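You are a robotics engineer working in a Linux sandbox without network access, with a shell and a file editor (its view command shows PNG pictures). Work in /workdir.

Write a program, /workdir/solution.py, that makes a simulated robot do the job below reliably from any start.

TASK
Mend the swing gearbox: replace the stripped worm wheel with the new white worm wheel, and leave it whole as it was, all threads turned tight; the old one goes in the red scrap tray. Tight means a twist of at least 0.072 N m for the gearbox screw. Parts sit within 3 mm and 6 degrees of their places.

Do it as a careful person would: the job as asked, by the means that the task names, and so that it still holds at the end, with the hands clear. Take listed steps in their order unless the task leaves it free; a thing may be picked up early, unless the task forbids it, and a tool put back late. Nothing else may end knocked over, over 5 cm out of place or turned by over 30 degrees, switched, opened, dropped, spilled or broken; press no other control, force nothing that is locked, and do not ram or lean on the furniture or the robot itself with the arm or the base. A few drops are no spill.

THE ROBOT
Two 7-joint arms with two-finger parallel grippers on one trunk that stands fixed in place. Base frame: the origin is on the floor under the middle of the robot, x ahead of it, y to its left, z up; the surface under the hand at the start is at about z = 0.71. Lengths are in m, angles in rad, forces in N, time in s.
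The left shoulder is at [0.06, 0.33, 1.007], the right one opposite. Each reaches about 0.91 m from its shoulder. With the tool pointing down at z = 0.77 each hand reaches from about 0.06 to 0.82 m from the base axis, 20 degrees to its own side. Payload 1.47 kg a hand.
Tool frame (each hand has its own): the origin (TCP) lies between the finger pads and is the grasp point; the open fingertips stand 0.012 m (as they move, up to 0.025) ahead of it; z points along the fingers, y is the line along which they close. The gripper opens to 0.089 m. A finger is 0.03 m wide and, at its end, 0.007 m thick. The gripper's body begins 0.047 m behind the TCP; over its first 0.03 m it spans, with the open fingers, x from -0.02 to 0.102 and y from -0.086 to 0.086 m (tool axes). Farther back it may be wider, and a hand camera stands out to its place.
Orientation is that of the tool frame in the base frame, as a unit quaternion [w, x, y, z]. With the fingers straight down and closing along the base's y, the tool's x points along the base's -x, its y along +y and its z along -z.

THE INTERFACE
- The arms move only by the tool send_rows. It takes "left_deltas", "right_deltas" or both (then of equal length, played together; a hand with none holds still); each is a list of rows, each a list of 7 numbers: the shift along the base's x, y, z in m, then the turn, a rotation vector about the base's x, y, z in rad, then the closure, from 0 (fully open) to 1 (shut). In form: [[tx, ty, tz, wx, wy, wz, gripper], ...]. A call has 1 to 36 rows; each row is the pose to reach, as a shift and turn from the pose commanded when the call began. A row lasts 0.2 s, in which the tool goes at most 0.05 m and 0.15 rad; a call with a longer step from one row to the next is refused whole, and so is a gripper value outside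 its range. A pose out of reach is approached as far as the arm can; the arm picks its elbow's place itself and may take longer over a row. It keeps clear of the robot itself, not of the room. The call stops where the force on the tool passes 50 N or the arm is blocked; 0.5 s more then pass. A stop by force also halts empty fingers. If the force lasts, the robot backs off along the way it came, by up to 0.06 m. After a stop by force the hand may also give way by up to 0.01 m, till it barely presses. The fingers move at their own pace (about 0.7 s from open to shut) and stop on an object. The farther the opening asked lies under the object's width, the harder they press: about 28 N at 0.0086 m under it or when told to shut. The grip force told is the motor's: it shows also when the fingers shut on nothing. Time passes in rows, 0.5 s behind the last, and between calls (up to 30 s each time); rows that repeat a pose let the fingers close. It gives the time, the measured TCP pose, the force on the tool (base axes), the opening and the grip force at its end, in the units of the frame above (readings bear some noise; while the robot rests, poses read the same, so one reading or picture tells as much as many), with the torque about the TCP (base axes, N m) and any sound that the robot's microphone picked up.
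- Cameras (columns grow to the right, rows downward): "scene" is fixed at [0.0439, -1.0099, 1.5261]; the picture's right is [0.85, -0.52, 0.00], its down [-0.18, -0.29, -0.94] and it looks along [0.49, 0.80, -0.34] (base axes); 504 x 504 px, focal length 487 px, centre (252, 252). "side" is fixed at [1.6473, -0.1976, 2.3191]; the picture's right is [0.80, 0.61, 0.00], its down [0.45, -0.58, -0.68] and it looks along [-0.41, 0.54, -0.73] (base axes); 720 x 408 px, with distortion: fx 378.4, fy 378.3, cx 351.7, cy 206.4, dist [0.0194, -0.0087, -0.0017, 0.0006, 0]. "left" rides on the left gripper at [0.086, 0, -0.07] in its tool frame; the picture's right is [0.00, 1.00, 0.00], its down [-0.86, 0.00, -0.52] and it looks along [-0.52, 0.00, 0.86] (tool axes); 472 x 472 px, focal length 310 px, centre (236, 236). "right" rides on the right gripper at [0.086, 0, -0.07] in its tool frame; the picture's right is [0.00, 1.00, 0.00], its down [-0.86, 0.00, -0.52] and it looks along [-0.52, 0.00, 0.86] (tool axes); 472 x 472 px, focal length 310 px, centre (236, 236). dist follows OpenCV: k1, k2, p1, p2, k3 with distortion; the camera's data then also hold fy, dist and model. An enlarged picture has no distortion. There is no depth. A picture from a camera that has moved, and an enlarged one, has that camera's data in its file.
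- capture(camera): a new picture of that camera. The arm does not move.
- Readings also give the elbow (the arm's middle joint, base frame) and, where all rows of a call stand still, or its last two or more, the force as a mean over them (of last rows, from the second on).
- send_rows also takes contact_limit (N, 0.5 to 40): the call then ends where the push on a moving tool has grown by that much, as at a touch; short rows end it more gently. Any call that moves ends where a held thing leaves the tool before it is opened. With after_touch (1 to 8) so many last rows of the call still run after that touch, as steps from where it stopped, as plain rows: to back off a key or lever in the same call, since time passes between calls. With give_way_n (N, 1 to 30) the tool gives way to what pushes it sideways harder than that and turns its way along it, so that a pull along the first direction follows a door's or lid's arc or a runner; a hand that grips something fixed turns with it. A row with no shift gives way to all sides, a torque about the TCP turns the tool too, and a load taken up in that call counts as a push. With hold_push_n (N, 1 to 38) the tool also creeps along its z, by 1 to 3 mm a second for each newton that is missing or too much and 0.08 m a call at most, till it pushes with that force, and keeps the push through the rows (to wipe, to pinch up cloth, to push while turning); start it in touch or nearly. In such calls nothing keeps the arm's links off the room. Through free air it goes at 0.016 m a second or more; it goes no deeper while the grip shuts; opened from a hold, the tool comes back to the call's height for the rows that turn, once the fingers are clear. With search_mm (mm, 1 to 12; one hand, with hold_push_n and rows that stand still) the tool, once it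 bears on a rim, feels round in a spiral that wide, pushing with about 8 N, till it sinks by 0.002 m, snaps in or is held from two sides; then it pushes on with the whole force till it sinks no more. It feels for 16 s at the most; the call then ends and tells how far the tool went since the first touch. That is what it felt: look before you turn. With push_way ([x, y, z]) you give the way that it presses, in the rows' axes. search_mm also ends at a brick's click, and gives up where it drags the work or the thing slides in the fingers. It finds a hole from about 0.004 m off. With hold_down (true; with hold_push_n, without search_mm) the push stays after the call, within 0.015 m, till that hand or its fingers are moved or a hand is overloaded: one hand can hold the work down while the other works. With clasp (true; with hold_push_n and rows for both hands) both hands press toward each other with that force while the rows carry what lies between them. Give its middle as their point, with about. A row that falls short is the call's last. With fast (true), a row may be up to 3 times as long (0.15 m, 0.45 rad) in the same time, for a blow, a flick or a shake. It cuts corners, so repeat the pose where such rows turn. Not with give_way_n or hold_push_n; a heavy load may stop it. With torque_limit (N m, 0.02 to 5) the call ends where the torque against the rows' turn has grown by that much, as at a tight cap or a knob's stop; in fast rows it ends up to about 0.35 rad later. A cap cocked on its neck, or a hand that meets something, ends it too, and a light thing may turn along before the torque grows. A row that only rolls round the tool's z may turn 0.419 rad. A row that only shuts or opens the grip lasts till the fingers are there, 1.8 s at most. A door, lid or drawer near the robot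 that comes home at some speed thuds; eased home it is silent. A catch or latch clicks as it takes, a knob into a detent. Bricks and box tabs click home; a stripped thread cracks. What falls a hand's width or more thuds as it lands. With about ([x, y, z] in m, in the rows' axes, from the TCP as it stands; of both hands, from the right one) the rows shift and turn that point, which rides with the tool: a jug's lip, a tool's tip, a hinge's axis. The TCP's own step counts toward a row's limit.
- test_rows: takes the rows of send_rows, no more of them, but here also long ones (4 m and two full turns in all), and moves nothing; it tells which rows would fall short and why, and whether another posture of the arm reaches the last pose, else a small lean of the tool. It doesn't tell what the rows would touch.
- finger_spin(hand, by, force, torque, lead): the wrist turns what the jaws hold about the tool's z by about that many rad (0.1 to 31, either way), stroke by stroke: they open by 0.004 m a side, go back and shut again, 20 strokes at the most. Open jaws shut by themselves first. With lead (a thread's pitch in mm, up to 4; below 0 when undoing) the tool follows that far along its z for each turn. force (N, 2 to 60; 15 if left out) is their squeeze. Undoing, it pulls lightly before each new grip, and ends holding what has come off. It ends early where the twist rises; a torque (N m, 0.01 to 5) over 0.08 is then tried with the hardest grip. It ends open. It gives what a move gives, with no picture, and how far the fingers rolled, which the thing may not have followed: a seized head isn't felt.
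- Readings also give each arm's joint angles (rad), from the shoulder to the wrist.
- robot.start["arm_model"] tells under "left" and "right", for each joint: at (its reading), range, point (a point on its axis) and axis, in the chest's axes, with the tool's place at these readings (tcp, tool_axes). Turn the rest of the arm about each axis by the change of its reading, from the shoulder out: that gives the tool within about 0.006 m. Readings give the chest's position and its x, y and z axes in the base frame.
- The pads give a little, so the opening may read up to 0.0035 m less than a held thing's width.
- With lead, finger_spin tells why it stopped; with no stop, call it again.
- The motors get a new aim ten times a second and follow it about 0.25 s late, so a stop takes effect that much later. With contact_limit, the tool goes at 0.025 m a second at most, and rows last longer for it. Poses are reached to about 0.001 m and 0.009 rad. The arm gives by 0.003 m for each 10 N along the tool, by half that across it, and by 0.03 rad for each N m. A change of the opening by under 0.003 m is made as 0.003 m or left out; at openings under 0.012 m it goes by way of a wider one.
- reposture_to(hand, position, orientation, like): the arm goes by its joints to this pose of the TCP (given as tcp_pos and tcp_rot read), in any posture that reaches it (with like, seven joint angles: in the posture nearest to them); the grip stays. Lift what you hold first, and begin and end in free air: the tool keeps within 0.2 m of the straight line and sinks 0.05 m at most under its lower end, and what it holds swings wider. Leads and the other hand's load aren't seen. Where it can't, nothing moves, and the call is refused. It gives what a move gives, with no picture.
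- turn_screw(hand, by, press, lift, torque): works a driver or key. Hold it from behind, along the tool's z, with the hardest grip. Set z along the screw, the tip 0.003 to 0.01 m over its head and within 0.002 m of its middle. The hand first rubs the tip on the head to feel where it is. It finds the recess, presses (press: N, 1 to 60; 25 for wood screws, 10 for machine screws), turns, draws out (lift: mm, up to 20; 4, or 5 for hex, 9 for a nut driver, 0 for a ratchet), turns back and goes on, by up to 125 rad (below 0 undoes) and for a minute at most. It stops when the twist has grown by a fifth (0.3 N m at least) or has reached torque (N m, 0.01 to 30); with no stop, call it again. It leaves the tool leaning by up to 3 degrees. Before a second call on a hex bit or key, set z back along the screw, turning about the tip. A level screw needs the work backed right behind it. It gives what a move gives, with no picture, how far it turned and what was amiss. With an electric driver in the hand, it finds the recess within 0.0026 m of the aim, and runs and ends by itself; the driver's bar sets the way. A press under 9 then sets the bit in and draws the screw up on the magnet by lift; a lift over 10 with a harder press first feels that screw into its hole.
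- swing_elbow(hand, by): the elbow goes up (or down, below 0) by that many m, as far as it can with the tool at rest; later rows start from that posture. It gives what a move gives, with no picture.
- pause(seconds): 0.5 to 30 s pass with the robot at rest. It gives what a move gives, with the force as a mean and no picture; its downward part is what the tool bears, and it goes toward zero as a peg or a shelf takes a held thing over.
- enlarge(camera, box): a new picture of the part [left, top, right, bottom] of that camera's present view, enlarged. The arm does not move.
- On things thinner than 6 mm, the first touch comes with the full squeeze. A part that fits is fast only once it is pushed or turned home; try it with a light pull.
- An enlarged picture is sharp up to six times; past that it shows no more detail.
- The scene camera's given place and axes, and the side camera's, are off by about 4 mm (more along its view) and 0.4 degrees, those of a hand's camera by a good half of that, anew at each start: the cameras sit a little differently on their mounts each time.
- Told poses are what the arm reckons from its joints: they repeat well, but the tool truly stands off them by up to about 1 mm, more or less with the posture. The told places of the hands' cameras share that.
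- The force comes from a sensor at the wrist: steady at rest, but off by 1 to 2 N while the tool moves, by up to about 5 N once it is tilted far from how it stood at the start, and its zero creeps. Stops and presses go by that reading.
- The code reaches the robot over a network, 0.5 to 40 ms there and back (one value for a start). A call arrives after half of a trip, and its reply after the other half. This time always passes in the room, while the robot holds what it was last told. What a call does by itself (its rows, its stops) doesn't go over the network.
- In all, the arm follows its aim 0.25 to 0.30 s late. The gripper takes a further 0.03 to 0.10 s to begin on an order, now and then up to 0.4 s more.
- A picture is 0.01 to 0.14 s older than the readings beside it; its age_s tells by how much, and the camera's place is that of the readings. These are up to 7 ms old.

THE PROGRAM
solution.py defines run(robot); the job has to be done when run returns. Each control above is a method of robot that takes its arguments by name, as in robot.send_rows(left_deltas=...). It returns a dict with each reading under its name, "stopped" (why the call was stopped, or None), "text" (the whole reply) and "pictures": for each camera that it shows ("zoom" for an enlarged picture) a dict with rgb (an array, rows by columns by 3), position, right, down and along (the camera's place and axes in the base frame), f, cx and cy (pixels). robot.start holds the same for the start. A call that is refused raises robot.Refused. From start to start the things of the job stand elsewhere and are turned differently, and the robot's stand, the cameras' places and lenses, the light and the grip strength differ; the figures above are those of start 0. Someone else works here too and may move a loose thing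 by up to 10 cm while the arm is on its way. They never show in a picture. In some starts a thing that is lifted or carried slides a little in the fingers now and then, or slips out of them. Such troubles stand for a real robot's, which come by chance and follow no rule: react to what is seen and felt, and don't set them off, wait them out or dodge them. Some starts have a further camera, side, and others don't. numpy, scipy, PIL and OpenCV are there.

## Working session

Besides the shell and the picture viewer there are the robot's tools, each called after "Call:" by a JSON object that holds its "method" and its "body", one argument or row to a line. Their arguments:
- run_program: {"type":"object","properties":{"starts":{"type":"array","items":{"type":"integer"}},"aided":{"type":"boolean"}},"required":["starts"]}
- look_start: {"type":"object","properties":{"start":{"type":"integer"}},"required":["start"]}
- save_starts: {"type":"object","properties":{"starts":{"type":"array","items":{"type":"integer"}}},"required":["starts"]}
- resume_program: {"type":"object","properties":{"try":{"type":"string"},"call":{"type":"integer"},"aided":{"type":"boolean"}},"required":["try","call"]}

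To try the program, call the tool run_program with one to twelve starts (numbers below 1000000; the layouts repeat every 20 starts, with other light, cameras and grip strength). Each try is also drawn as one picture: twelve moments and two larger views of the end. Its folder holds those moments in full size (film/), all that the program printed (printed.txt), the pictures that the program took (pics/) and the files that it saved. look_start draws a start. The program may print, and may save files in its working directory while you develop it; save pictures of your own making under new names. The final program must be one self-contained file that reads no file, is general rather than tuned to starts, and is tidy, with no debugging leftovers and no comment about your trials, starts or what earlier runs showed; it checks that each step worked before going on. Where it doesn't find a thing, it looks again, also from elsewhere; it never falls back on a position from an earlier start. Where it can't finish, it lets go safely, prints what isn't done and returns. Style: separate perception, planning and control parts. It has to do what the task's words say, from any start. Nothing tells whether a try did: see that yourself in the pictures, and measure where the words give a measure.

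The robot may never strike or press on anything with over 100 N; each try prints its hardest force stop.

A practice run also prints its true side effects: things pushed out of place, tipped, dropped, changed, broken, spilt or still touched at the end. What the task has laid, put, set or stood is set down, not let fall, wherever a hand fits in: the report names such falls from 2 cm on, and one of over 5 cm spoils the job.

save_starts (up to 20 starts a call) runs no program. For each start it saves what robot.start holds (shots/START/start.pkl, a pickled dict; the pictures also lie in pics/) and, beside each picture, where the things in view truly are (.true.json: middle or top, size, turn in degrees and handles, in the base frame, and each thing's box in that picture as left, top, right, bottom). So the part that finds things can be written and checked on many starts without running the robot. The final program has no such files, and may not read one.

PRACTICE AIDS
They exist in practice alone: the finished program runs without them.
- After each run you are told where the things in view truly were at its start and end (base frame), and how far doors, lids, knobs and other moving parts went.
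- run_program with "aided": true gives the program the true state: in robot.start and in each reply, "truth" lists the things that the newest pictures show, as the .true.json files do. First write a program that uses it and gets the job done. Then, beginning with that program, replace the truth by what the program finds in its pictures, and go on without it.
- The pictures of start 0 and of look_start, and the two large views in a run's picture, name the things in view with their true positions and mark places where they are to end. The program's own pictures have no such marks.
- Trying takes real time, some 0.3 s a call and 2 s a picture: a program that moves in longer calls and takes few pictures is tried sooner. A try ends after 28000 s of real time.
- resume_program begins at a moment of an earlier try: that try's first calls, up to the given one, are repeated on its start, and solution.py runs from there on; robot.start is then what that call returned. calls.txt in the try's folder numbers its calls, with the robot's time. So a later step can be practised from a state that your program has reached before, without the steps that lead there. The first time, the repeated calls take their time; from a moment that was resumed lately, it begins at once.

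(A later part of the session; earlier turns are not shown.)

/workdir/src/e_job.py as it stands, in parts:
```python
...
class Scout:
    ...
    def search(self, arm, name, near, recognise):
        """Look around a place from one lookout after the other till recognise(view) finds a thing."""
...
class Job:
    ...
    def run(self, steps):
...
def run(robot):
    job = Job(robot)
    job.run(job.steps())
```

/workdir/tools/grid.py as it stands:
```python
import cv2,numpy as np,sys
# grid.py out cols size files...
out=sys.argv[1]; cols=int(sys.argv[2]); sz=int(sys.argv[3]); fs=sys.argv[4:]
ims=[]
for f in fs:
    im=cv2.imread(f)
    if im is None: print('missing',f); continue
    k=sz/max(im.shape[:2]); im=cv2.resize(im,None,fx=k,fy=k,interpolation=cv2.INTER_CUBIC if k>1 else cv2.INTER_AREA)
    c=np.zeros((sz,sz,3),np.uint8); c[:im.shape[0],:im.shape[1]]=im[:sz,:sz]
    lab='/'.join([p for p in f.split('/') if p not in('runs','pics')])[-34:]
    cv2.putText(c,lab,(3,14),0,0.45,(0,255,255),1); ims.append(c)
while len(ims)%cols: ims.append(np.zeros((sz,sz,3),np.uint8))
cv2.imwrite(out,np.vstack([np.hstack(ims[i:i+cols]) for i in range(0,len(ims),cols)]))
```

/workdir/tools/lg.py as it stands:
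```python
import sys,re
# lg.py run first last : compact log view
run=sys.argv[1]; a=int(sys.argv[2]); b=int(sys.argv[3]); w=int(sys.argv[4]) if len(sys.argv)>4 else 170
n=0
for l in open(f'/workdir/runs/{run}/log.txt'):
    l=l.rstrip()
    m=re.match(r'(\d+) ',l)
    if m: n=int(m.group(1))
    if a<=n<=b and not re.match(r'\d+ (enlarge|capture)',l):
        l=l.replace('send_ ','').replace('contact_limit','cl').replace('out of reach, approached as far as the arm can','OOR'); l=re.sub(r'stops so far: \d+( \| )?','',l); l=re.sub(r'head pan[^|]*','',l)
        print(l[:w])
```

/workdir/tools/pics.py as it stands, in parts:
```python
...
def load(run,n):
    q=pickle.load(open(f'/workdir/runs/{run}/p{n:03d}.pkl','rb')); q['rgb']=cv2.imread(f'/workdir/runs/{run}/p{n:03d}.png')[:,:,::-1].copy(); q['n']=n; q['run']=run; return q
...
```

Call:
{"method": "run_program", "body": {
  "starts": [328,331,322,325,334,337],
  "aided": true
}}

```text
start 328: the program ran to its end; ended at 1731 s after 987 calls; force stops 0; side effects: gear board tipped; picture: runs/060_start328/film.png
truly, at the start (base frame, m): pedestal fan motor middle [0.462, -0.046, 0.766], turned -42.0 degrees; white worm wheel middle [0.529, -0.261, 0.736], turned 18.0 degrees; black gearbox cover middle [0.499, -0.08, 0.788], turned -42.0 degrees; gearbox screw middle [0.456, -0.083, 0.773], turned -42.0 degrees; gearbox screw middle [0.501, -0.123, 0.773], turned -42.0 degrees; gearbox screw middle [0.542, -0.077, 0.773], turned -42.0 degrees; cream pull knob middle [0.499, -0.08, 0.823], turned -42.0 degrees; gear scrap top [0.515, 0.133, 0.714], turned -90.0 degrees; red scrap tray middle [0.515, 0.133, 0.722], turned -90.0 degrees; blue screwdriver middle [0.464, -0.298, 0.733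], turned -89.0 degrees; gear board middle [0.512, -0.296, 0.721], turned -89.0 degrees; gearbox leaflet middle [0.706, -0.048, 0.844], turned -90.0 degrees; copper wire middle [0.63, 0.383, 0.718]
truly, at the end (base frame, m): pedestal fan motor middle [0.461, -0.047, 0.766], turned -43.0 degrees; white worm wheel middle [0.498, -0.081, 0.772], turned 97.0 degrees; black gearbox cover middle [0.498, -0.081, 0.788], turned -42.0 degrees; gearbox screw middle [0.228, -0.118, 0.713], turned -108.0 degrees; gearbox screw middle [0.517, -0.35, 0.713], turned 169.0 degrees; cream pull knob middle [0.393, 0.129, 0.723], turned -20.0 degrees; gear scrap top [0.515, 0.133, 0.714], turned -90.0 degrees; gear board middle [0.284, -0.423, 0.734], turned 0.0 degrees; blue screwdriver middle [0.325, -0.397, 0.718], turned 15.0 degrees; wire spool middle [0.35, 0.844, 0.785], turned -90.0 degrees
truly, parts that move: red side cutters handle turns from 0 (shut) to 38 (open) degrees: -0 at the start, -0 to -0 on the way, -0 at the end
The gearbox is mended.
white wheel recovered 307 375 [([0.3, 0.063, 0.728], 0)]
knob recovered 394 477 [([0.393, 0.129, 0.723], 0)]
collar recovered 496 530 [([0.28, -0.012, 0.715], 180)]
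The gearbox is mended.
screw 0 True 622 704
call 785 experiment>put_in>retrieve>seize_fallen>seize>grip>stay[screw]: the fingers do not get at the fallen screw
call 817 experiment>put_in>retrieve>seize_fallen>turn_over>lean_heading>rest[collar]: what the right hand held has slipped from it
call 837 experiment>put_in>retrieve>is_in_hole>inspect_rack>sight[collar]: the screw rack is not to be seen
call 857 experiment>put_in>retrieve>is_in_hole>inspect_rack>sight[collar]: the screw rack is not to be seen
call 877 experiment>put_in>retrieve>is_in_hole>inspect_rack>sight[collar]: the screw rack is not to be seen
call 897 experiment>put_in>retrieve>is_in_hole>inspect_rack>sight[collar]: the screw rack is not to be seen
call 917 experiment>put_in>retrieve>is_in_hole>inspect_rack>sight[collar]: the screw rack is not to be seen
call 937 experiment>put_in>retrieve>is_in_hole>inspect_rack>sight[collar]: the screw rack is not to be seen
call 957 experiment>put_in>retrieve>is_in_hole>inspect_rack>sight[collar]: the screw rack is not to be seen
call 977 experiment>put_in>retrieve>is_in_hole>inspect_rack>sight[collar]: the screw rack is not to be seen
screw 1 False 724 987
calls 987 cpu 130

start 331: the program ran to its end; ended at 1753 s after 1043 calls; force stops 0; side effects: gear screw1 on the floor; picture: runs/060_start331/film.png
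truly, at the start (base frame, m): pedestal fan motor middle [0.432, -0.104, 0.766], turned -136.0 degrees; white worm wheel middle [0.582, -0.362, 0.737], turned -90.0 degrees; black gearbox cover middle [0.396, -0.138, 0.788], turned -136.0 degrees; gearbox screw middle [0.396, -0.095, 0.773], turned -136.0 degrees; gearbox screw middle [0.396, -0.182, 0.773], turned -136.0 degrees; cream pull knob middle [0.396, -0.138, 0.823], turned -136.0 degrees; gear scrap top [0.514, 0.107, 0.714], turned -83.0 degrees; blue screwdriver middle [0.467, -0.34, 0.733], turned -90.0 degrees; gear board middle [0.515, -0.34, 0.721], turned -90.0 degrees; red scrap tray middle [0.514, 0.107, 0.722], turned -83.0 degrees; gearbox leaflet middle [0.706, -0.098, 0.844], turned -90.0 degrees; copper wire middle [0.63, 0.333, 0.718]
truly, at the end (base frame, m): pedestal fan motor middle [0.432, -0.104, 0.766], turned -136.0 degrees; white worm wheel middle [0.396, -0.138, 0.772], turned 112.0 degrees; black gearbox cover middle [0.396, -0.139, 0.788], turned -136.0 degrees; gearbox screw middle [0.402, -0.517, 0.725], turned 156.0 degrees; gearbox screw middle [0.411, -0.548, 0.725], turned 157.0 degrees; cream pull knob middle [0.392, 0.126, 0.723], turned -44.0 degrees; gear scrap top [0.514, 0.107, 0.714], turned -83.0 degrees; blue screwdriver middle [0.31, -0.527, 0.733], turned -70.0 degrees; gear board middle [0.345, -0.48, 0.721], turned -74.0 degrees; wire spool middle [0.35, 0.794, 0.785], turned -90.0 degrees
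truly, parts that move: red side cutters handle turns from 0 (shut) to 38 (open) degrees: -0 at the start, -0 to -0 on the way, -0 at the end
The gearbox is mended.
white wheel recovered 315 349 [([0.314, 0.138, 0.728], 0)]
call 445 experiment>fetch>pick_up>grasp>grip>stay[knob]: the fingers did not find the knob
knob recovered 368 484 [([0.392, 0.126, 0.723], 0)]
collar recovered 503 537 []
The gearbox is mended.
call 669 experiment>put_in>retrieve>lean_over[collar]: a screw has slipped from the hand
call 872 experiment>put_in>retrieve>seize_fallen>seize>grip>stay[screw]: the fingers do not get at the fallen screw
call 893 experiment>put_in>retrieve>is_in_hole>inspect_rack>sight[collar]: the screw rack is not to be seen
call 913 experiment>put_in>retrieve>is_in_hole>inspect_rack>sight[collar]: the screw rack is not to be seen
call 933 experiment>put_in>retrieve>is_in_hole>inspect_rack>sight[collar]: the screw rack is not to be seen
call 953 experiment>put_in>retrieve>is_in_hole>inspect_rack>sight[collar]: the screw rack is not to be seen
call 973 experiment>put_in>retrieve>is_in_hole>inspect_rack>sight[collar]: the screw rack is not to be seen
call 993 experiment>put_in>retrieve>is_in_hole>inspect_rack>sight[collar]: the screw rack is not to be seen
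call 1013 experiment>put_in>retrieve>is_in_hole>inspect_rack>sight[collar]: the screw rack is not to be seen
call 1033 experiment>put_in>retrieve>is_in_hole>inspect_rack>sight[collar]: the screw rack is not to be seen
screw 0 False 622 1043
calls 1043 cpu 187

start 322: the program ran to its end; ended at 2025 s after 1084 calls; force stops 0; side effects: none; picture: runs/060_start322/film.png
truly, at the start (base frame, m): pedestal fan motor middle [0.529, 0.009, 0.766], turned -91.0 degrees; white worm wheel middle [0.673, -0.203, 0.736], turned -73.0 degrees; black gearbox cover middle [0.528, -0.041, 0.788], turned -91.0 degrees; gearbox screw middle [0.498, -0.011, 0.773], turned -91.0 degrees; gearbox screw middle [0.497, -0.071, 0.773], turned -91.0 degrees; gearbox screw middle [0.559, -0.072, 0.773], turned -91.0 degrees; cream pull knob middle [0.528, -0.041, 0.823], turned -91.0 degrees; gear scrap top [0.621, 0.181, 0.714], turned -91.0 degrees; red scrap tray middle [0.621, 0.181, 0.722], turned -91.0 degrees; blue screwdriver middle [0.567, -0.24, 0.733], turned -90.0 degrees; gear board middle [0.615, -0.24, 0.721], turned -90.0 degrees; gearbox leaflet middle [0.806, 0.002, 0.844], turned -90.0 degrees; copper wire middle [0.73, 0.433, 0.718]
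truly, at the end (base frame, m): pedestal fan motor middle [0.53, 0.008, 0.766], turned -91.0 degrees; white worm wheel middle [0.529, -0.042, 0.772], turned -162.0 degrees; black gearbox cover middle [0.529, -0.042, 0.788], turned -91.0 degrees; gearbox screw middle [0.528, -0.18, 0.713], turned 170.0 degrees; cream pull knob middle [0.352, -0.106, 0.723], turned 117.0 degrees; gear scrap top [0.621, 0.181, 0.714], turned -91.0 degrees; blue screwdriver middle [0.567, -0.239, 0.737], turned -93.0 degrees; gear board middle [0.616, -0.24, 0.721], turned -90.0 degrees
truly, parts that move: red side cutters handle turns from 0 (shut) to 38 (open) degrees: -0 at the start, -0 to -0 on the way, -0 at the end
The gearbox is mended.
white wheel recovered 326 433 [([0.4, 0.11, 0.728], 0)]
knob recovered 452 535 [([0.352, -0.106, 0.723], 0)]
collar recovered 554 594 [([0.394, 0.035, 0.715], 0)]
The gearbox is mended.
screw 0 True 682 762
call 819 experiment>put_in>retrieve>seize_fallen>seize>grip>stay[screw]: the fingers do not get at the fallen screw
call 848 experiment>put_in>retrieve>seize_fallen>seize>grip>stay[screw]: the fingers do not get at the fallen screw
call 877 experiment>put_in>retrieve>seize_fallen>seize>grip>stay[screw]: the fingers do not get at the fallen screw
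call 903 experiment>put_in>retrieve>seize_fallen>seize>travel[screw]: something is in the way of the right hand
call 929 experiment>put_in>retrieve>seize_fallen>seize>travel[screw]: something is in the way of the right hand
call 958 experiment>put_in>retrieve>seize_fallen>seize>grip>stay[screw]: the fingers do not get at the fallen screw
call 987 experiment>put_in>retrieve>seize_fallen>seize>grip>stay[screw]: the fingers do not get at the fallen screw
call 1016 experiment>put_in>retrieve>seize_fallen>seize>grip>stay[screw]: the fingers do not get at the fallen screw
call 1045 experiment>put_in>retrieve>seize_fallen>seize>grip>stay[screw]: the fingers do not get at the fallen screw
call 1074 experiment>put_in>retrieve>seize_fallen>seize>grip>stay[screw]: the fingers do not get at the fallen screw
screw 1 False 782 1084
calls 1084 cpu 156

start 325: the program ran to its end; ended at 1803 s after 1036 calls; force stops 0; side effects: none; picture: runs/060_start325/film.png
truly, at the start (base frame, m): pedestal fan motor middle [0.538, 0.051, 0.766], turned -95.0 degrees; white worm wheel middle [0.61, -0.142, 0.736], turned -1.0 degrees; black gearbox cover middle [0.534, 0.001, 0.788], turned -95.0 degrees; gearbox screw middle [0.506, 0.033, 0.773], turned -95.0 degrees; gearbox screw middle [0.5, -0.026, 0.773], turned -95.0 degrees; gearbox screw middle [0.562, -0.032, 0.773], turned -95.0 degrees; cream pull knob middle [0.534, 0.001, 0.823], turned -95.0 degrees; gear scrap top [0.624, 0.239, 0.714], turned -79.0 degrees; blue screwdriver middle [0.561, -0.203, 0.733], turned -92.0 degrees; red scrap tray middle [0.624, 0.239, 0.722], turned -79.0 degrees; gear board middle [0.609, -0.205, 0.721], turned -92.0 degrees
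truly, at the end (base frame, m): pedestal fan motor middle [0.541, 0.05, 0.766], turned -96.0 degrees; white worm wheel middle [0.536, 0.001, 0.772], turned 175.0 degrees; black gearbox cover middle [0.536, 0.0, 0.788], turned -96.0 degrees; gearbox screw middle [0.541, -0.127, 0.721], turned 108.0 degrees; gearbox screw middle [0.653, -0.257, 0.725], turned 165.0 degrees; gearbox screw middle [0.449, -0.349, 0.713], turned -142.0 degrees; cream pull knob middle [0.41, 0.13, 0.723], turned 107.0 degrees; gear scrap top [0.624, 0.239, 0.714], turned -79.0 degrees; blue screwdriver middle [0.561, -0.203, 0.733], turned -92.0 degrees
The gearbox is mended.
white wheel recovered 333 392 [([0.351, -0.08, 0.728], 0)]
call 431 experiment>fetch>pick_up>stand_up>seize>travel[knob]: something is in the way of the right hand
call 449 experiment>fetch>pick_up>stand_up>seize>travel[knob]: something is in the way of the right hand
call 468 experiment>fetch>pick_up>stand_up>seize>rise[knob]: what the right hand held has slipped from it
knob recovered 411 562 [([0.41, 0.13, 0.723], 0)]
collar recovered 582 602 [([0.401, 0.055, 0.715], 0)]
The gearbox is mended.
call 846 experiment>put_in>retrieve>seize_fallen>seize>grip>stay[screw]: the fingers do not get at the fallen screw
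call 866 experiment>put_in>retrieve>is_in_hole>inspect_rack>sight[collar]: the screw rack is not to be seen
call 886 experiment>put_in>retrieve>is_in_hole>inspect_rack>sight[collar]: the screw rack is not to be seen
call 906 experiment>put_in>retrieve>is_in_hole>inspect_rack>sight[collar]: the screw rack is not to be seen
call 926 experiment>put_in>retrieve>is_in_hole>inspect_rack>sight[collar]: the screw rack is not to be seen
call 946 experiment>put_in>retrieve>is_in_hole>inspect_rack>sight[collar]: the screw rack is not to be seen
call 966 experiment>put_in>retrieve>is_in_hole>inspect_rack>sight[collar]: the screw rack is not to be seen
call 986 experiment>put_in>retrieve>is_in_hole>inspect_rack>sight[collar]: the screw rack is not to be seen
call 1006 experiment>put_in>retrieve>is_in_hole>inspect_rack>sight[collar]: the screw rack is not to be seen
call 1026 experiment>put_in>retrieve>is_in_hole>inspect_rack>sight[collar]: the screw rack is not to be seen
screw 0 False 746 1036
calls 1036 cpu 142

start 334: the program ran to its end; ended at 1853 s after 1036 calls; force stops 0; side effects: gear knob on the floor; picture: runs/060_start334/film.png
truly, at the start (base frame, m): pedestal fan motor middle [0.465, -0.094, 0.766], turned -92.0 degrees; white worm wheel middle [0.574, -0.318, 0.736], turned 109.0 degrees; black gearbox cover middle [0.464, -0.144, 0.788], turned -92.0 degrees; gearbox screw middle [0.434, -0.113, 0.773], turned -92.0 degrees; gearbox screw middle [0.432, -0.173, 0.773], turned -92.0 degrees; gearbox screw middle [0.494, -0.175, 0.773], turned -92.0 degrees; cream pull knob middle [0.464, -0.144, 0.823], turned -92.0 degrees; gear scrap top [0.515, 0.109, 0.714], turned -95.0 degrees; blue screwdriver middle [0.467, -0.34, 0.733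], turned -90.0 degrees; gear board middle [0.515, -0.34, 0.721], turned -90.0 degrees; red scrap tray middle [0.515, 0.109, 0.722], turned -95.0 degrees; gearbox leaflet middle [0.706, -0.098, 0.844], turned -90.0 degrees; copper wire middle [0.63, 0.333, 0.718]
truly, at the end (base frame, m): pedestal fan motor middle [0.464, -0.094, 0.766], turned -93.0 degrees; white worm wheel middle [0.394, 0.096, 0.728], turned 106.0 degrees; brass clutch collar middle [0.383, -0.252, 0.715], turned -93.0 degrees; black gearbox cover middle [0.321, -0.076, 0.725], turned -94.0 degrees; cream pull knob middle [0.536, -1.076, 0.01], turned -121.0 degrees; gear scrap top [0.515, 0.109, 0.714], turned -95.0 degrees; blue screwdriver middle [0.468, -0.342, 0.733], turned -93.0 degrees; gear board middle [0.518, -0.336, 0.721], turned -93.0 degrees; wire spool middle [0.35, 0.794, 0.785], turned -90.0 degrees
truly, parts that move: red side cutters handle turns from 0 (shut) to 38 (open) degrees: -0 at the start, -0 to -0 on the way, -0 at the end
call 126 experiment>take_out>park>inspect_rack>sight>travel: what the right hand held has slipped from it
call 183 experiment>take_out>retrieve>lean_heading>can_follow: there is no room to turn a fallen part over
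call 241 experiment>take_out>retrieve>withdraw>rise: the right arm does not reach [ 0.389 -0.139  0.86 ]
call 315 experiment>take_out>park>insert>touch_tip>touch: what the right hand held has slipped from it
call 373 experiment>take_out>retrieve>lean_over>travel: what the right hand held has slipped from it
The gearbox is mended.
white wheel recovered 629 664 [([0.394, 0.096, 0.728], 0)]
call 694 experiment>fetch>pick_up>stand_up>turn_over>lean_heading>rest[knob]: what the right hand held has slipped from it
call 771 experiment>fetch>pick_up>stand_up>seize>grip>stay[knob]: the fingers do not get at the fallen knob
call 792 experiment>fetch>pick_up>stand_up>seize>grip>stay[knob]: the fingers do not get at the fallen knob
call 812 experiment>fetch>pick_up>stand_up>seize>grip>stay[knob]: the fingers do not get at the fallen knob
call 831 experiment>fetch>pick_up>stand_up>seize>grip>stay[knob]: the fingers do not get at the fallen knob
call 851 experiment>fetch>pick_up>stand_up>seize>grip>stay[knob]: the fingers do not get at the fallen knob
call 871 experiment>fetch>pick_up>stand_up>seize>grip>stay[knob]: the fingers do not get at the fallen knob
call 985 experiment>fetch>pick_up>stand_up>locate_fallen>search_fallen>search>recognise>examine[knob]: the knob is not to be seen
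call 1007 experiment>fetch>pick_up>stand_up>seize>grip>stay[knob]: the fingers do not get at the fallen knob
call 1026 experiment>fetch>pick_up>stand_up>seize>grip>stay[knob]: the fingers do not get at the fallen knob
knob LOST 683 1036 [([0.536, -1.076, 0.01], 78)]
calls 1036 cpu 200

start 337: the program ran to its end; ended at 1760 s after 1362 calls; force stops 0; side effects: gear wheel on the floor; gear knob on the floor; picture: runs/060_start337/film.png
truly, at the start (base frame, m): pedestal fan motor middle [0.395, 0.012, 0.766], turned -73.0 degrees; white worm wheel middle [0.595, -0.282, 0.736], turned 104.0 degrees; black gearbox cover middle [0.41, -0.036, 0.788], turned -73.0 degrees; gearbox screw middle [0.371, -0.016, 0.773], turned -73.0 degrees; gearbox screw middle [0.389, -0.074, 0.773], turned -73.0 degrees; gearbox screw middle [0.448, -0.055, 0.773], turned -73.0 degrees; cream pull knob middle [0.41, -0.036, 0.823], turned -73.0 degrees; gear scrap top [0.568, 0.102, 0.714], turned -83.0 degrees; red scrap tray middle [0.568, 0.102, 0.722], turned -83.0 degrees; copper wire middle [0.68, 0.383, 0.718]; blue screwdriver middle [0.517, -0.29, 0.733], turned -90.0 degrees; gearbox leaflet middle [0.756, -0.048, 0.844], turned -90.0 degrees; gear board middle [0.565, -0.29, 0.721], turned -90.0 degrees; work cloth middle [0.928, 0.143, 0.711], its own corners [[0.647, 0.541, 0.712], [0.697, -0.273, 0.71], [1.175, -0.211, 0.71], [1.165, 0.525, 0.711]], 100% lying open
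truly, at the end (base frame, m): pedestal fan motor middle [0.395, 0.012, 0.766], turned -73.0 degrees; white worm wheel middle [-0.066, -0.233, 0.012], turned 1.0 degrees; black gearbox cover middle [0.41, -0.036, 0.788], turned -73.0 degrees; gear scrap top [0.568, 0.103, 0.714], turned -83.0 degrees; blue screwdriver middle [0.517, -0.29, 0.733], turned -90.0 degrees; gear board middle [0.565, -0.29, 0.721], turned -90.0 degrees
truly, parts that move: red side cutters handle turns from 0 (shut) to 38 (open) degrees: -0 at the start, -0 to -0 on the way, -0 at the end
gnise[knob]: the knob is not to be seen
call 572 experiment>remove>fetch>pick_up>stand_up>locate_fallen>search_fallen>search>recognise>examine[knob]: the knob is not to be seen
call 663 experiment>remove>fetch>pick_up>stand_up>locate_fallen>search_fallen>search>recognise>examine[knob]: the knob is not to be seen
call 754 experiment>remove>fetch>pick_up>stand_up>locate_fallen>search_fallen>search>recognise>examine[knob]: the knob is not to be seen
call 846 experiment>remove>fetch>pick_up>stand_up>locate_fallen>search_fallen>search>recognise>examine[knob]: the knob is not to be seen
Not done: pull off the knob; take out screw 1; take out screw 2; take out screw 3; lift off the cover; take out the collar; take out the stripped wheel and put it in the tray.
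call 903 experiment>fetch>pick_up>stand_up>turn_over>lean_heading>rest>reposture>arrange[white wheel]: there is no room to turn a fallen part over
call 940 experiment>fetch>pick_up>stand_up>turn_over>lean_heading>rest>reposture>arrange[white wheel]: there is no room to turn a fallen part over
call 948 experiment>let_go>park>lay>lean_over>travel[white wheel]: what the right hand held has slipped from it
call 983 experiment>fetch>pick_up>stand_up>turn_over>lean_heading>rest>reposture>arrange[white wheel]: there is no room to turn a fallen part over
call 1020 experiment>fetch>pick_up>stand_up>turn_over>lean_heading>rest>reposture>arrange[white wheel]: there is no room to turn a fallen part over
call 1057 experiment>fetch>pick_up>stand_up>turn_over>lean_heading>rest>reposture>arrange[white wheel]: there is no room to turn a fallen part over
call 1094 experiment>fetch>pick_up>stand_up>turn_over>lean_heading>rest>reposture>arrange[white wheel]: there is no room to turn a fallen part over
call 1102 experiment>let_go>park>lay>lean_over>travel[white wheel]: what the right hand held has slipped from it
call 1163 experiment>fetch>pick_up>stand_up>locate_fallen>search_fallen>search>recognise[white wheel]: the white wheel is not to be seen
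call 1226 experiment>fetch>pick_up>stand_up>locate_fallen>search_fallen>search>recognise[white wheel]: the white wheel is not to be seen
call 1290 experiment>fetch>pick_up>stand_up>locate_fallen>search_fallen>search>recognise[white wheel]: the white wheel is not to be seen
call 1352 experiment>fetch>pick_up>stand_up>locate_fallen>search_fallen>search>recognise[white wheel]: the white wheel is not to be seen
white wheel LOST 876 1362 [([-0.066, -0.233, 0.012], 108)]
calls 1362 cpu 521
```

```bash
cd /workdir; python tools/lg.py 060_start328 772 818 210 | grep -v "^>>" | cut -c1-210 | grep -v " l 0\.\|repos l" | tail -52
```

```text
## find_lying Lying(middle=([ 0.2552, -0.0105, 0.715 ]), tilt=(1.3439035240356338), direction=(4.92395894262116), score=0.6339255571365356)
## find_lying Lying(middle=([ 0.1882, -0.0682, 0.715 ]), tilt=(1.3439035240356338), direction=(1.4703374756695375), score=0.7068690657615662)
## find_lying Lying(middle=([ 0.2528, -0.0961, 0.715 ]), tilt=(1.3439035240356338), direction=(3.8767613914245618), score=0.5753830671310425)
## find_lying Lying(middle=([ 0.2225, -0.1166, 0.715 ]), tilt=(1.3439035240356338), direction=(3.104555616552756), score=0.727561354637146)
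## find_lying Lying(middle=([ 0.6221, -0.2527, 0.715 ]), tilt=(1.3439035240356338), direction=(0.17453292519943295), score=0.5304422974586487)
777 1440 r 0.5092 -0.1937 0.8831 h-0.793 F 0.3 -0.3 0.1 Tz -0.05 o 0.0 J -0.2 0.6 -0.1 0.9 1.15 n=8
779 1443 r 0.5344 -0.2738 0.8829 h1.412 F 0.5 -0.3 -0.2 Tz -0.04 o 0.0 J -0.4 0.5 -0.1 0.9 -1.23 n=10
## find_lying Lying(middle=([ 0.5448, -0.2265, 0.723 ]), tilt=(1.3439035240356338), direction=(0.6610946637606947), score=0.7922170162200928)
781 1447 r 0.5408 -0.228 0.8792 h2.235 F 0.3 -0.7 -0.4 Tz -0.04 o 0.0239 J -0.4 0.7 -0.2 0.9 -1.9 n=6
782 1452 r 0.5411 -0.229 0.763 h2.235 F 0.2 -0.3 -0.6 Tz -0.04 o 0.0239 J -0.3 0.5 -0.4 0.6 -1.74 n=3 cl=8
783 1456 r 0.5414 -0.2289 0.7433 h2.232 F 0.6 -0.4 -0.4 Tz -0.04 o 0.0239 J -0.3 0.5 -0.4 0.6 -1.72 n=14 cl=2
784 1457 r 0.5416 -0.229 0.7437 h2.235 F 0.7 -0.4 0.5 Tz -0.03 o 0.0047 J -0.3 0.5 -0.4 0.6 -1.72 n=3
785 1458 r 0.5412 -0.2291 0.7434 h2.235 F 0.6 -0.3 -0.5 Tz -0.04 o 0.0239 J -0.3 0.5 -0.4 0.6 -1.72 n=3
## TROUBLE the fingers do not get at the fallen screw
## truth gear board [0.508, -0.3, 0.721] -88.0 0
## truth blue screwdriver [0.46, -0.301, 0.733] -88.0 0
789 1461 r 0.5412 -0.2291 0.7434 h2.235 F 0.5 -0.4 -0.5 Tz -0.04 o 0.0239 J -0.3 0.5 -0.4 0.6 -1.72 n=3
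793 1464 r 0.5404 -0.2296 0.9095 h2.235 F 0.2 -0.5 -1.1 Tz -0.04 o 0.0239 J -0.4 0.7 -0.1 1.0 -1.94 n=5
794 1467 r 0.3292 -0.4198 0.9996 h1.172 F 0.4 -0.4 -0.8 Tz -0.04 o 0.0239 J -0.7 0.3 0.2 1.3 -1.7 n=8
795 1469 repos r 0.3303 -0.4196 0.9995 h-0.319 F 0.3 -0.3 -0.4 Tz -0.04 o 0.0239 J -0.3 -0.0 -0.0 1.3 0.0
796 1472 r 0.465 -0.1154 0.9151 h0.827 F 0.2 -0.4 -0.4 Tz -0.04 o 0.0239 J 0.1 0.4 -0.0 0.9 -0.33 n=11
## truth screws [0.455, -0.084, 0.778] 0
## find_pattern [ 0.4978 -0.0804] 2.3952 sc [1.13 0.23 1.05] off [0.3 0.4 0.3]
798 1476 r 0.5569 -0.295 0.8804 h-1.562 F 0.5 -0.4 0.0 Tz -0.05 o 0.0239 J -0.0 0.1 -0.0 0.9 1.65 n=13
## truth screws [0.555, -0.381, 0.726] 14
## find_pattern [ 0.5535 -0.3489] -1.5746 sc [1.93 0.48 1.19] off [1. 1.1 1. ]
800 1478 r 0.5169 -0.3164 0.8805 h-0.561 F 0.4 -0.7 -0.5 Tz -0.04 o 0.0239 J -0.1 0.1 -0.0 0.8 0.6 n=7
## find_pattern [ 0.5531 -0.3489] -1.5708 sc [1.93 0.5 1.06] off [0.8 2.3 1. ]
802 1482 r 0.5109 -0.1935 0.882 h-0.789 F 0.3 -0.2 -0.1 Tz -0.04 o 0.0 J 0.0 0.3 -0.0 0.9 1.11 n=6
804 1485 r 0.537 -0.2742 0.8824 h1.407 F 0.2 -0.4 -0.4 Tz -0.04 o 0.0 J -0.1 0.2 -0.0 0.9 -1.26 n=10
## find_lying Lying(middle=([ 0.5417, -0.229 , 0.723 ]), tilt=(1.3439035240356338), direction=(0.6610946637606947), score=0.756226658821106)
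806 1490 r 0.5117 -0.193 0.8822 h-0.786 F 0.3 -0.2 -0.4 Tz -0.04 o 0.0 J 0.1 0.2 -0.0 0.9 1.1 n=10
808 1493 r 0.5369 -0.2734 0.8819 h1.412 F 0.6 -0.4 -0.2 Tz -0.04 o 0.0 J -0.1 0.2 -0.0 0.9 -1.27 n=10
## find_lying Lying(middle=([ 0.5403, -0.2288, 0.723 ]), tilt=(1.3439035240356338), direction=(0.7351687378347688), score=0.7737206220626831)
810 1496 r 0.5352 -0.2386 0.88 h1.257 F 0.3 -0.7 -0.6 Tz -0.04 o 0.0208 J -0.1 0.3 -0.1 0.9 -1.02 n=4
811 1502 r 0.5347 -0.2395 0.7629 h1.257 F 0.4 -0.4 -0.1 Tz -0.05 o 0.0208 J -0.1 0.3 -0.2 0.6 -0.94 n=3 cl=8
812 1505 r 0.5352 -0.2392 0.7433 h1.257 F 0.2 -0.4 -0.5 Tz -0.05 o 0.0208 J -0.1 0.2 -0.2 0.5 -0.92 n=14 cl=2 stopped in row 14 (right hand): touch
813 1506 r 0.5352 -0.2394 0.7445 h1.257 F 0.4 -0.6 -0.6 Tz -0.04 o 0.0208 J -0.1 0.2 -0.2 0.5 -0.93 n=1
814 1507 r 0.5352 -0.2394 0.7445 h1.257 F 0.3 -0.2 -0.5 Tz -0.03 o 0.0047 J -0.1 0.2 -0.2 0.5 -0.93 n=3
815 1509 r 0.5351 -0.2402 0.7743 h1.257 F 0.2 -0.7 -2.3 Tz -0.05 o 0.0047 J -0.1 0.3 -0.2 0.6 -0.95 n=4
816 1510 r 0.5349 -0.239 0.9107 h1.257 F 0.8 0.2 -0.7 Tz -0.06 o 0.0047 J -0.1 0.3 -0.0 1.0 -1.04 n=4
817 1512 r 0.3609 -0.3928 0.9858 h1.191 F 0.5 -0.5 -0.7 Tz -0.05 o 0.0 J -0.2 0.0 0.0 1.2 -1.42 n=8 heard: thud | stopped in row 7 (right hand): the held thing left the tool; the commanded pose is now the measu
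## TROUBLE what the right hand held has slipped from it
## truth gear board [0.287, -0.403, 0.747] -11.0 154
## truth blue screwdriver [0.324, -0.392, 0.72] 11.0 164
## truth screws [0.517, -0.35, 0.714] 76
```

```bash
cd /workdir && cat > tmp/sc.py <<'EOF'
import re,glob,pickle,os,collections,numpy as np
NAMES={'knob':'cream pull knob','collar':'brass clutch collar','stripped wheel':'stripped worm wheel','white wheel':'white worm wheel','screw':'gearbox screw'}
res=collections.defaultdict(list)
for f in sorted(glob.glob('runs/0[4-9]*/log.txt')):
    d=os.path.dirname(f); where=''; pic=None
    for l in open(f):
        if l.startswith('>>'): where=l[2:].strip()
        m=re.match(r'(\d+) (\d+ )?(enlar|captu)',l)
        if m: pic=int(m.group(1))
        if l.startswith('## find_lying'):
            m=re.search(r'\[([a-z ]+)\]$',where)
            if not m or m.group(1) not in NAMES: continue
            mid=np.array([float(x) for x in re.search(r'\[([^\]]*)\]',l).group(1).split(',')]); sc=float(re.search(r'score=([-\d.]+)',l).group(1))
            try: q=pickle.load(open(f'{d}/p{pic:03d}.pkl','rb'))
            except Exception: continue
            if q['truth'] is None: continue
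            dist=min([np.linalg.norm(np.array(t['centre'][:2])-mid[:2]) for t in q['truth'] if t['name']==NAMES[m.group(1)]] or [9])
            kind=('close-'+q['side'][0]) if re.search(r'examine\[',where) else 'far'
            res[(m.group(1),kind,'T' if dist<0.012 else 'F' if dist>0.04 else '?')].append((round(sc,2),d[5:],pic))
for k in sorted(res):
    v=sorted(res[k]); s=np.array([x[0] for x in v])
    print(k,len(v),np.percentile(s,[0,5,25,50,75,95,100]).round(2), v[:3] if k[2]=='T' else v[-3:])
pickle.dump(dict(res),open('tmp/sc.pkl','wb'))
EOF
python tmp/sc.py | cut -c1-230
```

```text
('collar', 'close-r', '?') 3 [0.29 0.29 0.29 0.29 0.32 0.35 0.36] [(0.29, '041_start171', 513), (0.29, '060_start322', 558), (0.36, '060_start331', 507)]
('collar', 'close-r', 'F') 3 [0.28 0.28 0.29 0.3  0.82 1.25 1.35] [(0.28, '041_start178', 559), (0.3, '060_start328', 500), (1.35, '041_start178', 573)]
('collar', 'close-r', 'T') 6 [1.38 1.38 1.41 1.47 1.74 1.9  1.93] [(1.38, '060_start331', 521), (1.4, '060_start328', 514), (1.43, '041_start171', 527)]
('collar', 'far', 'F') 30 [0.48 0.62 0.71 0.84 0.99 1.09 1.6 ] [(1.08, '060_start322', 564), (1.1, '060_start328', 507), (1.6, '041_start178', 562)]
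('collar', 'far', 'T') 10 [1.46 1.46 1.48 1.5  1.52 1.55 1.55] [(1.46, '060_start328', 509), (1.47, '060_start328', 503), (1.48, '041_start171', 523)]
('knob', 'close-r', '?') 1 [0.22 0.22 0.22 0.22 0.22 0.22 0.22] [(0.22, '060_start337', 89)]
('knob', 'close-r', 'F') 134 [0.15 0.18 0.31 0.45 0.55 0.73 0.77] [(0.75, '060_start334', 786), (0.75, '060_start334', 845), (0.77, '041_start177', 894)]
('knob', 'close-r', 'T') 31 [0.5  1.29 1.74 1.92 1.98 2.09 2.15] [(0.5, '041_start173', 394), (1.28, '060_start325', 429), (1.3, '060_start325', 447)]
('knob', 'far', 'F') 744 [0.19 0.29 0.38 0.54 0.71 0.92 1.24] [(1.14, '060_start328', 405), (1.17, '060_start331', 376), (1.24, '041_start178', 435)]
('knob', 'far', 'T') 12 [1.48 1.53 1.76 1.91 2.09 2.17 2.21] [(1.48, '041_start171', 342), (1.57, '060_start325', 486), (1.69, '060_start325', 418)]
('screw', 'close-r', '?') 12 [0.34 0.43 0.53 0.53 0.54 0.59 0.62] [(0.54, '053_start308', 382), (0.56, '053_start308', 774), (0.62, '053_start308', 580)]
('screw', 'close-r', 'F') 105 [0.13 0.18 0.27 0.52 0.56 0.73 2.08] [(0.79, '060_start328', 780), (0.83, '041_start178', 805), (2.08, '041_start171', 808)]
('screw', 'close-r', 'T') 89 [0.49 0.66 0.9  1.15 1.42 1.63 1.66] [(0.49, '041_start171', 929), (0.61, '060_start325', 812), (0.62, '060_start325', 778)]
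('screw', 'far', '?') 31 [0.36 0.37 0.38 0.4  0.55 0.88 0.94] [(0.86, '060_start331', 834), (0.91, '041_start171', 846), (0.94, '060_start331', 798)]
('screw', 'far', 'F') 790 [0.35 0.43 0.55 0.61 0.66 0.81 1.56] [(1.04, '041_start171', 1327), (1.22, '060_start331', 857), (1.56, '041_start171', 797)]
('screw', 'far', 'T') 27 [0.55 0.67 0.98 1.26 1.48 1.71 1.8 ] [(0.55, '053_start308', 611), (0.64, '060_start328', 748), (0.73, '060_start328', 775)]
('stripped wheel', 'close-l', 'F') 2 [0.2  0.21 0.25 0.3  0.36 0.4  0.41] [(0.2, '049_start303', 288), (0.41, '049_start302', 291)]
('stripped wheel', 'close-l', 'T') 4 [1.14 1.15 1.17 1.18 1.21 1.25 1.26] [(1.14, '049_start302', 322), (1.18, '049_start302', 303), (1.19, '049_start303', 300)]
('stripped wheel', 'far', 'F') 14 [0.33 0.38 0.51 0.58 0.63 0.78 0.78] [(0.66, '049_start302', 297), (0.78, '049_start302', 300), (0.78, '049_start302', 301)]
('stripped wheel', 'far', 'T') 2 [1.06 1.07 1.11 1.16 1.2  1.24 1.25] [(1.06, '049_start302', 294), (1.25, '049_start303', 291)]
('white wheel', 'close-r', '?') 6 [0.34 0.35 0.38 0.41 0.41 0.46 0.48] [(0.41, '060_start337', 880), (0.41, '060_start337', 960), (0.48, '060_start325', 337)]
('white wheel', 'close-r', 'F') 16 [0.16 0.17 0.17 0.2  0.27 0.36 0.37] [(0.35, '060_start337', 1266), (0.36, '060_start337', 1140), (0.37, '060_start337', 1328)]
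('white wheel', 'close-r', 'T') 57 [0.45 1.13 1.44 1.55 1.61 1.69 1.76] [(0.45, '041_start171', 288), (0.51, '053_start305', 61), (0.93, '041_start173', 289)]
('white wheel', 'far', '?') 1 [1.6 1.6 1.6 1.6 1.6 1.6 1.6] [(1.6, '041_start172', 261)]
('white wheel', 'far', 'F') 244 [0.   0.3  0.4  0.47 0.61 0.8  1.05] [(0.93, '041_start171', 296), (0.97, '060_start337', 1256), (1.05, '060_start337', 1133)]
('white wheel', 'far', 'T') 15 [1.57 1.58 1.61 1.69 1.78 1.85 1.91] [(1.57, '049_start300', 61), (1.59, '042_start203', 61), (1.59, '060_start322', 333)]
```

```bash
cd /workdir && grep -n "^def \|^class " src/b_sight.py; sed -n '/^def find_oddments/,/^class Driver/p' src/b_sight.py; sed -n '/^class Lying/,/^def find_oddments/p' src/b_sight.py | head -90
```

```text
6:class Camera:
45:class View:
80:class Grid:
110:def blur(image, sigma):
114:def correlate(field, kernel):
120:def colour_mask(image, colour):
134:def tinted(view, image, part):
139:def edge_field(view, grid, z):
149:def rim_scores(view, grid, rims, top):
167:def find_part(view, part, near, within, count=1, by_colour=True):
178:class Lying:
190:def find_oddments(view, part, near, within, count):
202:def outline(view, part, lying, step):
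217:def find_lying(views, part, near, within, floors, turns=36):
241:def crossing(sightings):
248:def laid_out(layout, centre, axis):
253:class Pattern:
273:def find_pattern(view, layout, marks, near, within, axis=None):
295:def find_edge(view, centre, distance, facing):
307:def patches(view, grid, z, colour, smallest, largest):
316:def find_tray(view, near, within):
326:class Driver:
348:def find_handles(view, near, within):
359:def find_driver(views, near):
372:def find_tip(view, near):
387:def clutter(view, grid):
def find_oddments(view, part, near, within, count):
    """The places where something of a part's size and colour stands out most from the ground around it."""
    grid, z = Grid(near, within, 0.001), TABLE + part.shape.width / 2
    size = part.shape.width / grid.step
    image, covered = view.from_above(grid, z)
    shades = np.uint8(np.clip(150 * np.sqrt(image), 0, 255))
    contrast = np.linalg.norm(shades - np.float32(cv2.medianBlur(shades, 2 * int(1.5 * size) + 1)), axis=2)
    odd = np.minimum(1, contrast / 40) * tinted(view, image, part) * covered
    scores = (blur(odd, size / 3) - 1.7 * blur(odd, size)) * (1 - grid.distances(grid.centre) / 3 / within)
    return [at(xy, z) for xy, _ in grid.peaks(scores, grid.centre, within, count, part.height)]


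def outline(view, part, lying, step):
    """The edge that a lying part shows on the level plane through its middle, as a kernel."""
    around = np.linspace(0, 2 * np.pi, 24, endpoint=False)
    circles = np.array([np.c_[radius * unit(around).T, 0 * around + height] for height, radius in part.shape.outline])
    rays = lying.middle + circles @ lying.axes.T - view.eye
    cells = (view.eye + rays * (lying.middle[2] - view.eye[2]) / rays[..., 2:] - lying.middle)[..., 1::-1] / step
    half = int(np.abs(cells).max()) + 4
    mask = np.zeros((6 * half + 3,) * 2, np.uint8)
    for ends in zip(cells, cells[1:]):
        cv2.fillConvexPoly(mask, cv2.convexHull(np.int32(3 * (np.vstack(ends) + half) + 1.5)), 1)
    along_x, along_y = np.gradient(blur(mask, 1.5)[1::3, 1::3])
    slope = along_x + 1j * along_y
    return slope ** 2 / np.sum(np.abs(slope) ** 2)


def find_lying(views, part, near, within, floors, turns=36):
    """The way of lying around a place that best fits a part's outline in views that agree to a millimetre."""
    step = max(part.shape.width / 40, *(0.8 * view.grain(near) for view in views))
    grid = Grid(near, within + part.height, step)
    window = np.ones((2 * int(0.0008 / step) + 1,) * 2)
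    fields = {}

    def fit(guess):
        z = guess.middle[2]
        if z not in fields:
            fields[z] = [np.mean(edge_field(view, grid, z) ** 2, axis=2) for view in views]
        fits = [correlate(field, outline(view, part, guess, step)) for view, field in zip(views, fields[z])]
        scores = np.mean([0.8 * cv2.dilate(each, window) + 0.2 * each for each in fits], axis=0)
        xy, score = grid.peak(scores, near[:2], within)
        return Lying(at(xy, z), guess.tilt, guess.direction, score)

    def best(guesses):
        return max(map(fit, guesses), key=lambda lying: lying.score)

    rough = best(Lying(at(near, floor + part.shape.extent(tilt)), tilt, 2 * np.pi * k / turns)
                 for floor in floors for tilt in part.shape.tilts for k in range(turns if 0 < tilt < 3 else 1))
    return best(Lying(rough.middle, rough.tilt, rough.direction + aside) for aside in np.linspace(-4, 4, 7) / turns)


def crossing(sightings):
    """The point nearest to the lines of sight, given as (view, a point on the line) pairs."""
    across = [np.eye(3) - np.outer(point - view.eye, point - view.eye) / length(point - view.eye) ** 2
              for view, point in sightings]
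    return np.linalg.solve(sum(across), sum(a @ view.eye for a, (view, _) in zip(across, sightings)))


def laid_out(layout, centre, axis):
    return centre + layout @ np.array([unit(axis), unit(axis + np.pi / 2)])


@dataclass
class Pattern:
    """Three screws or screw holes: the pose that fits them, and where and how well each is seen.

    The gearbox's centre is its spindle, and its axis points from there to the motor.
    """
    centre: np.ndarray
    axis: float
    holes: np.ndarray
    places: np.ndarray
    scores: np.ndarray

    @property
    def visible(self):
        return self.scores > 0.6

    @property
    def count(self):
        return int(np.sum(self.visible))


def find_pattern(view, layout, marks, near, within, axis=None):
    """A layout of three marks, each given as (rims, height), around a place and turned about like axis."""
    grid = Grid(near, within + 0.052, max(0.8 * view.grain(at(near, marks[0][1])), 0.00025))
    play = 0.0008 + grid.step
    levels = {mark: rim_scores(view, grid, *mark) for mark in set(marks)}
    scores = [levels[mark] for mark in marks]
    window = np.ones((2 * int(play / grid.step) + 1,) * 2)
    spread = np.array([cv2.dilate(np.sqrt(level.clip(0, 1)), window) for level in scores])
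    centres = Grid(near, within, play).places.reshape(-1, 1, 2)
    swing = np.clip(within / 0.04, 0.3, 0.7)
    angles = np.arange(-np.pi, np.pi, 0.02) if axis is None else axis + np.arange(-swing, swing, 0.02)
    fits = np.array([spread[(range(3), *grid.cell(laid_out(layout, centres, angle)))].sum(axis=1)
                     for angle in angles])
    best_angle, best_centre = np.unravel_index(np.argmax(fits), fits.shape)
    guesses = laid_out(layout, centres[best_centre], angles[best_angle])
    places, peaks = map(np.array, zip(*(grid.peak(level, guess, 2 * play) for level, guess in zip(scores, guesses))))
    weights = 2000 * peaks.clip(0.05, 1)[:, None] ** 2
    pose = least_squares(lambda p: ((laid_out(layout, p[:2], p[2]) - places) * weights).ravel(),
                         [*centres[best_centre, 0], angles[best_angle]], loss="soft_l1").x
    return Pattern(pose[:2], pose[2], laid_out(layout, pose[:2], pose[2]), places, peaks)


def find_edge(view, centre, distance, facing):
    """The direction in which a level straight edge, a distance from a centre, truly faces, or None."""
    along, across = np.meshgrid(np.arange(-0.02, 0.02, 0.0005), np.arange(-0.003, 0.003, 0.0001))
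    middle = centre + at(distance * unit(facing), 0)
    angles, steps = facing + np.arange(-0.15, 0.15, 0.002), []
    for angle in angles:
        band = middle + across[..., None] * at(unit(angle), 0) + along[..., None] * at(unit(angle + np.pi / 2), 0)
        profile = cv2.remap(view.image, np.float32(view.pixel(band)), None, cv2.INTER_LINEAR).mean(axis=(1, 2))
        steps.append(np.sum(np.diff(profile) ** 2))
    return angles[np.argmax(steps)] if max(steps) > 2 * np.median(steps) else None


def patches(view, grid, z, colour, smallest, largest):
    """The places (n by 2) of each patch of a colour whose area lies between two bounds."""
    image, covered = view.from_above(grid, z)
    mask = np.uint8(colour_mask(image, colour) & covered)
    count, labels = cv2.connectedComponents(cv2.morphologyEx(mask, cv2.MORPH_CLOSE, np.ones((7, 7))))
    areas = np.bincount(labels.ravel()) * grid.step ** 2
    return [grid.places[labels == k] for k in range(1, count) if smallest < areas[k] < largest]


def find_tray(view, near, within):
    """The middle of the red tray, or None."""
    for patch in patches(view, Grid(near, within + 0.08, 0.0015), TABLE + 0.02, "red", 0.007, 0.02):
        middle, sides, _ = cv2.minAreaRect(np.float32(patch))
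        if 0.095 < min(sides) and max(sides) < 0.135:
            return np.array(middle)
    return None


@dataclass
class Driver:
class Lying:
    """A part as it has come to rest: its middle, its axis's tilt, and where its top end points."""
    middle: np.ndarray
    tilt: float
    direction: float
    score: float = 0.0

    @property
    def axes(self):
        return turn(self.direction * UP) @ turn([0, self.tilt, 0])


def find_oddments(view, part, near, within, count):
```

```bash
cd /workdir && python - <<'EOF'
import pickle,subprocess
r=pickle.load(open('tmp/sc.pkl','rb'))
T=sorted(r[('screw','close-r','T')]); F=sorted(r[('screw','close-r','F')])
print([t for t in T if t[0]<1.0]); print(F[-10:])
pick=[]; seen=set()
for t in T:
    if t[0]<0.95 and (t[1],t[2]//60) not in seen: seen.add((t[1],t[2]//60)); pick.append(t)
pick=pick[:9]+[F[-1],F[-2],F[-3]]
print(pick)
subprocess.run(['python','tools/grid.py','tmp/g.png','4','330',*[f'runs/{d}/p{n:03d}.png' for _,d,n in pick]])
EOF
```

```text
[(0.49, '041_start171', 929), (0.61, '060_start325', 812), (0.62, '060_start325', 778), (0.65, '049_start313', 226), (0.65, '060_start331', 809), (0.67, '060_start331', 845), (0.68, '060_start331', 791), (0.69, '041_start178', 766), (0.69, '041_start178', 780), (0.69, '060_start331', 823), (0.71, '060_start331', 867), (0.73, '041_start178', 904), (0.75, '049_start302', 510), (0.77, '041_start172', 127), (0.77, '041_start172', 175), (0.77, '041_start172', 223), (0.78, '041_start172', 199), (0.79, '041_start172', 151), (0.79, '041_start178', 865), (0.84, '060_start334', 339), (0.86, '060_start334', 415), (0.87, '060_start334', 335), (0.9, '060_start322', 696), (0.93, '041_start171', 742), (0.93, '053_start305', 382), (0.94, '053_start305', 357), (0.94, '060_start334', 150), (0.95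, '041_start178', 942), (0.99, '060_start334', 146)]
[(0.68, '053_start308', 802), (0.7, '041_start178', 826), (0.7, '053_start308', 502), (0.71, '060_start331', 736), (0.74, '041_start178', 784), (0.76, '060_start328', 805), (0.77, '060_start328', 809), (0.79, '060_start328', 780), (0.83, '041_start178', 805), (2.08, '041_start171', 808)]
[(0.49, '041_start171', 929), (0.61, '060_start325', 812), (0.62, '060_start325', 778), (0.65, '049_start313', 226), (0.65, '060_start331', 809), (0.67, '060_start331', 845), (0.69, '041_start178', 766), (0.69, '041_start178', 780), (0.73, '041_start178', 904), (2.08, '041_start171', 808), (0.83, '041_start178', 805), (0.79, '060_start328', 780)]
```

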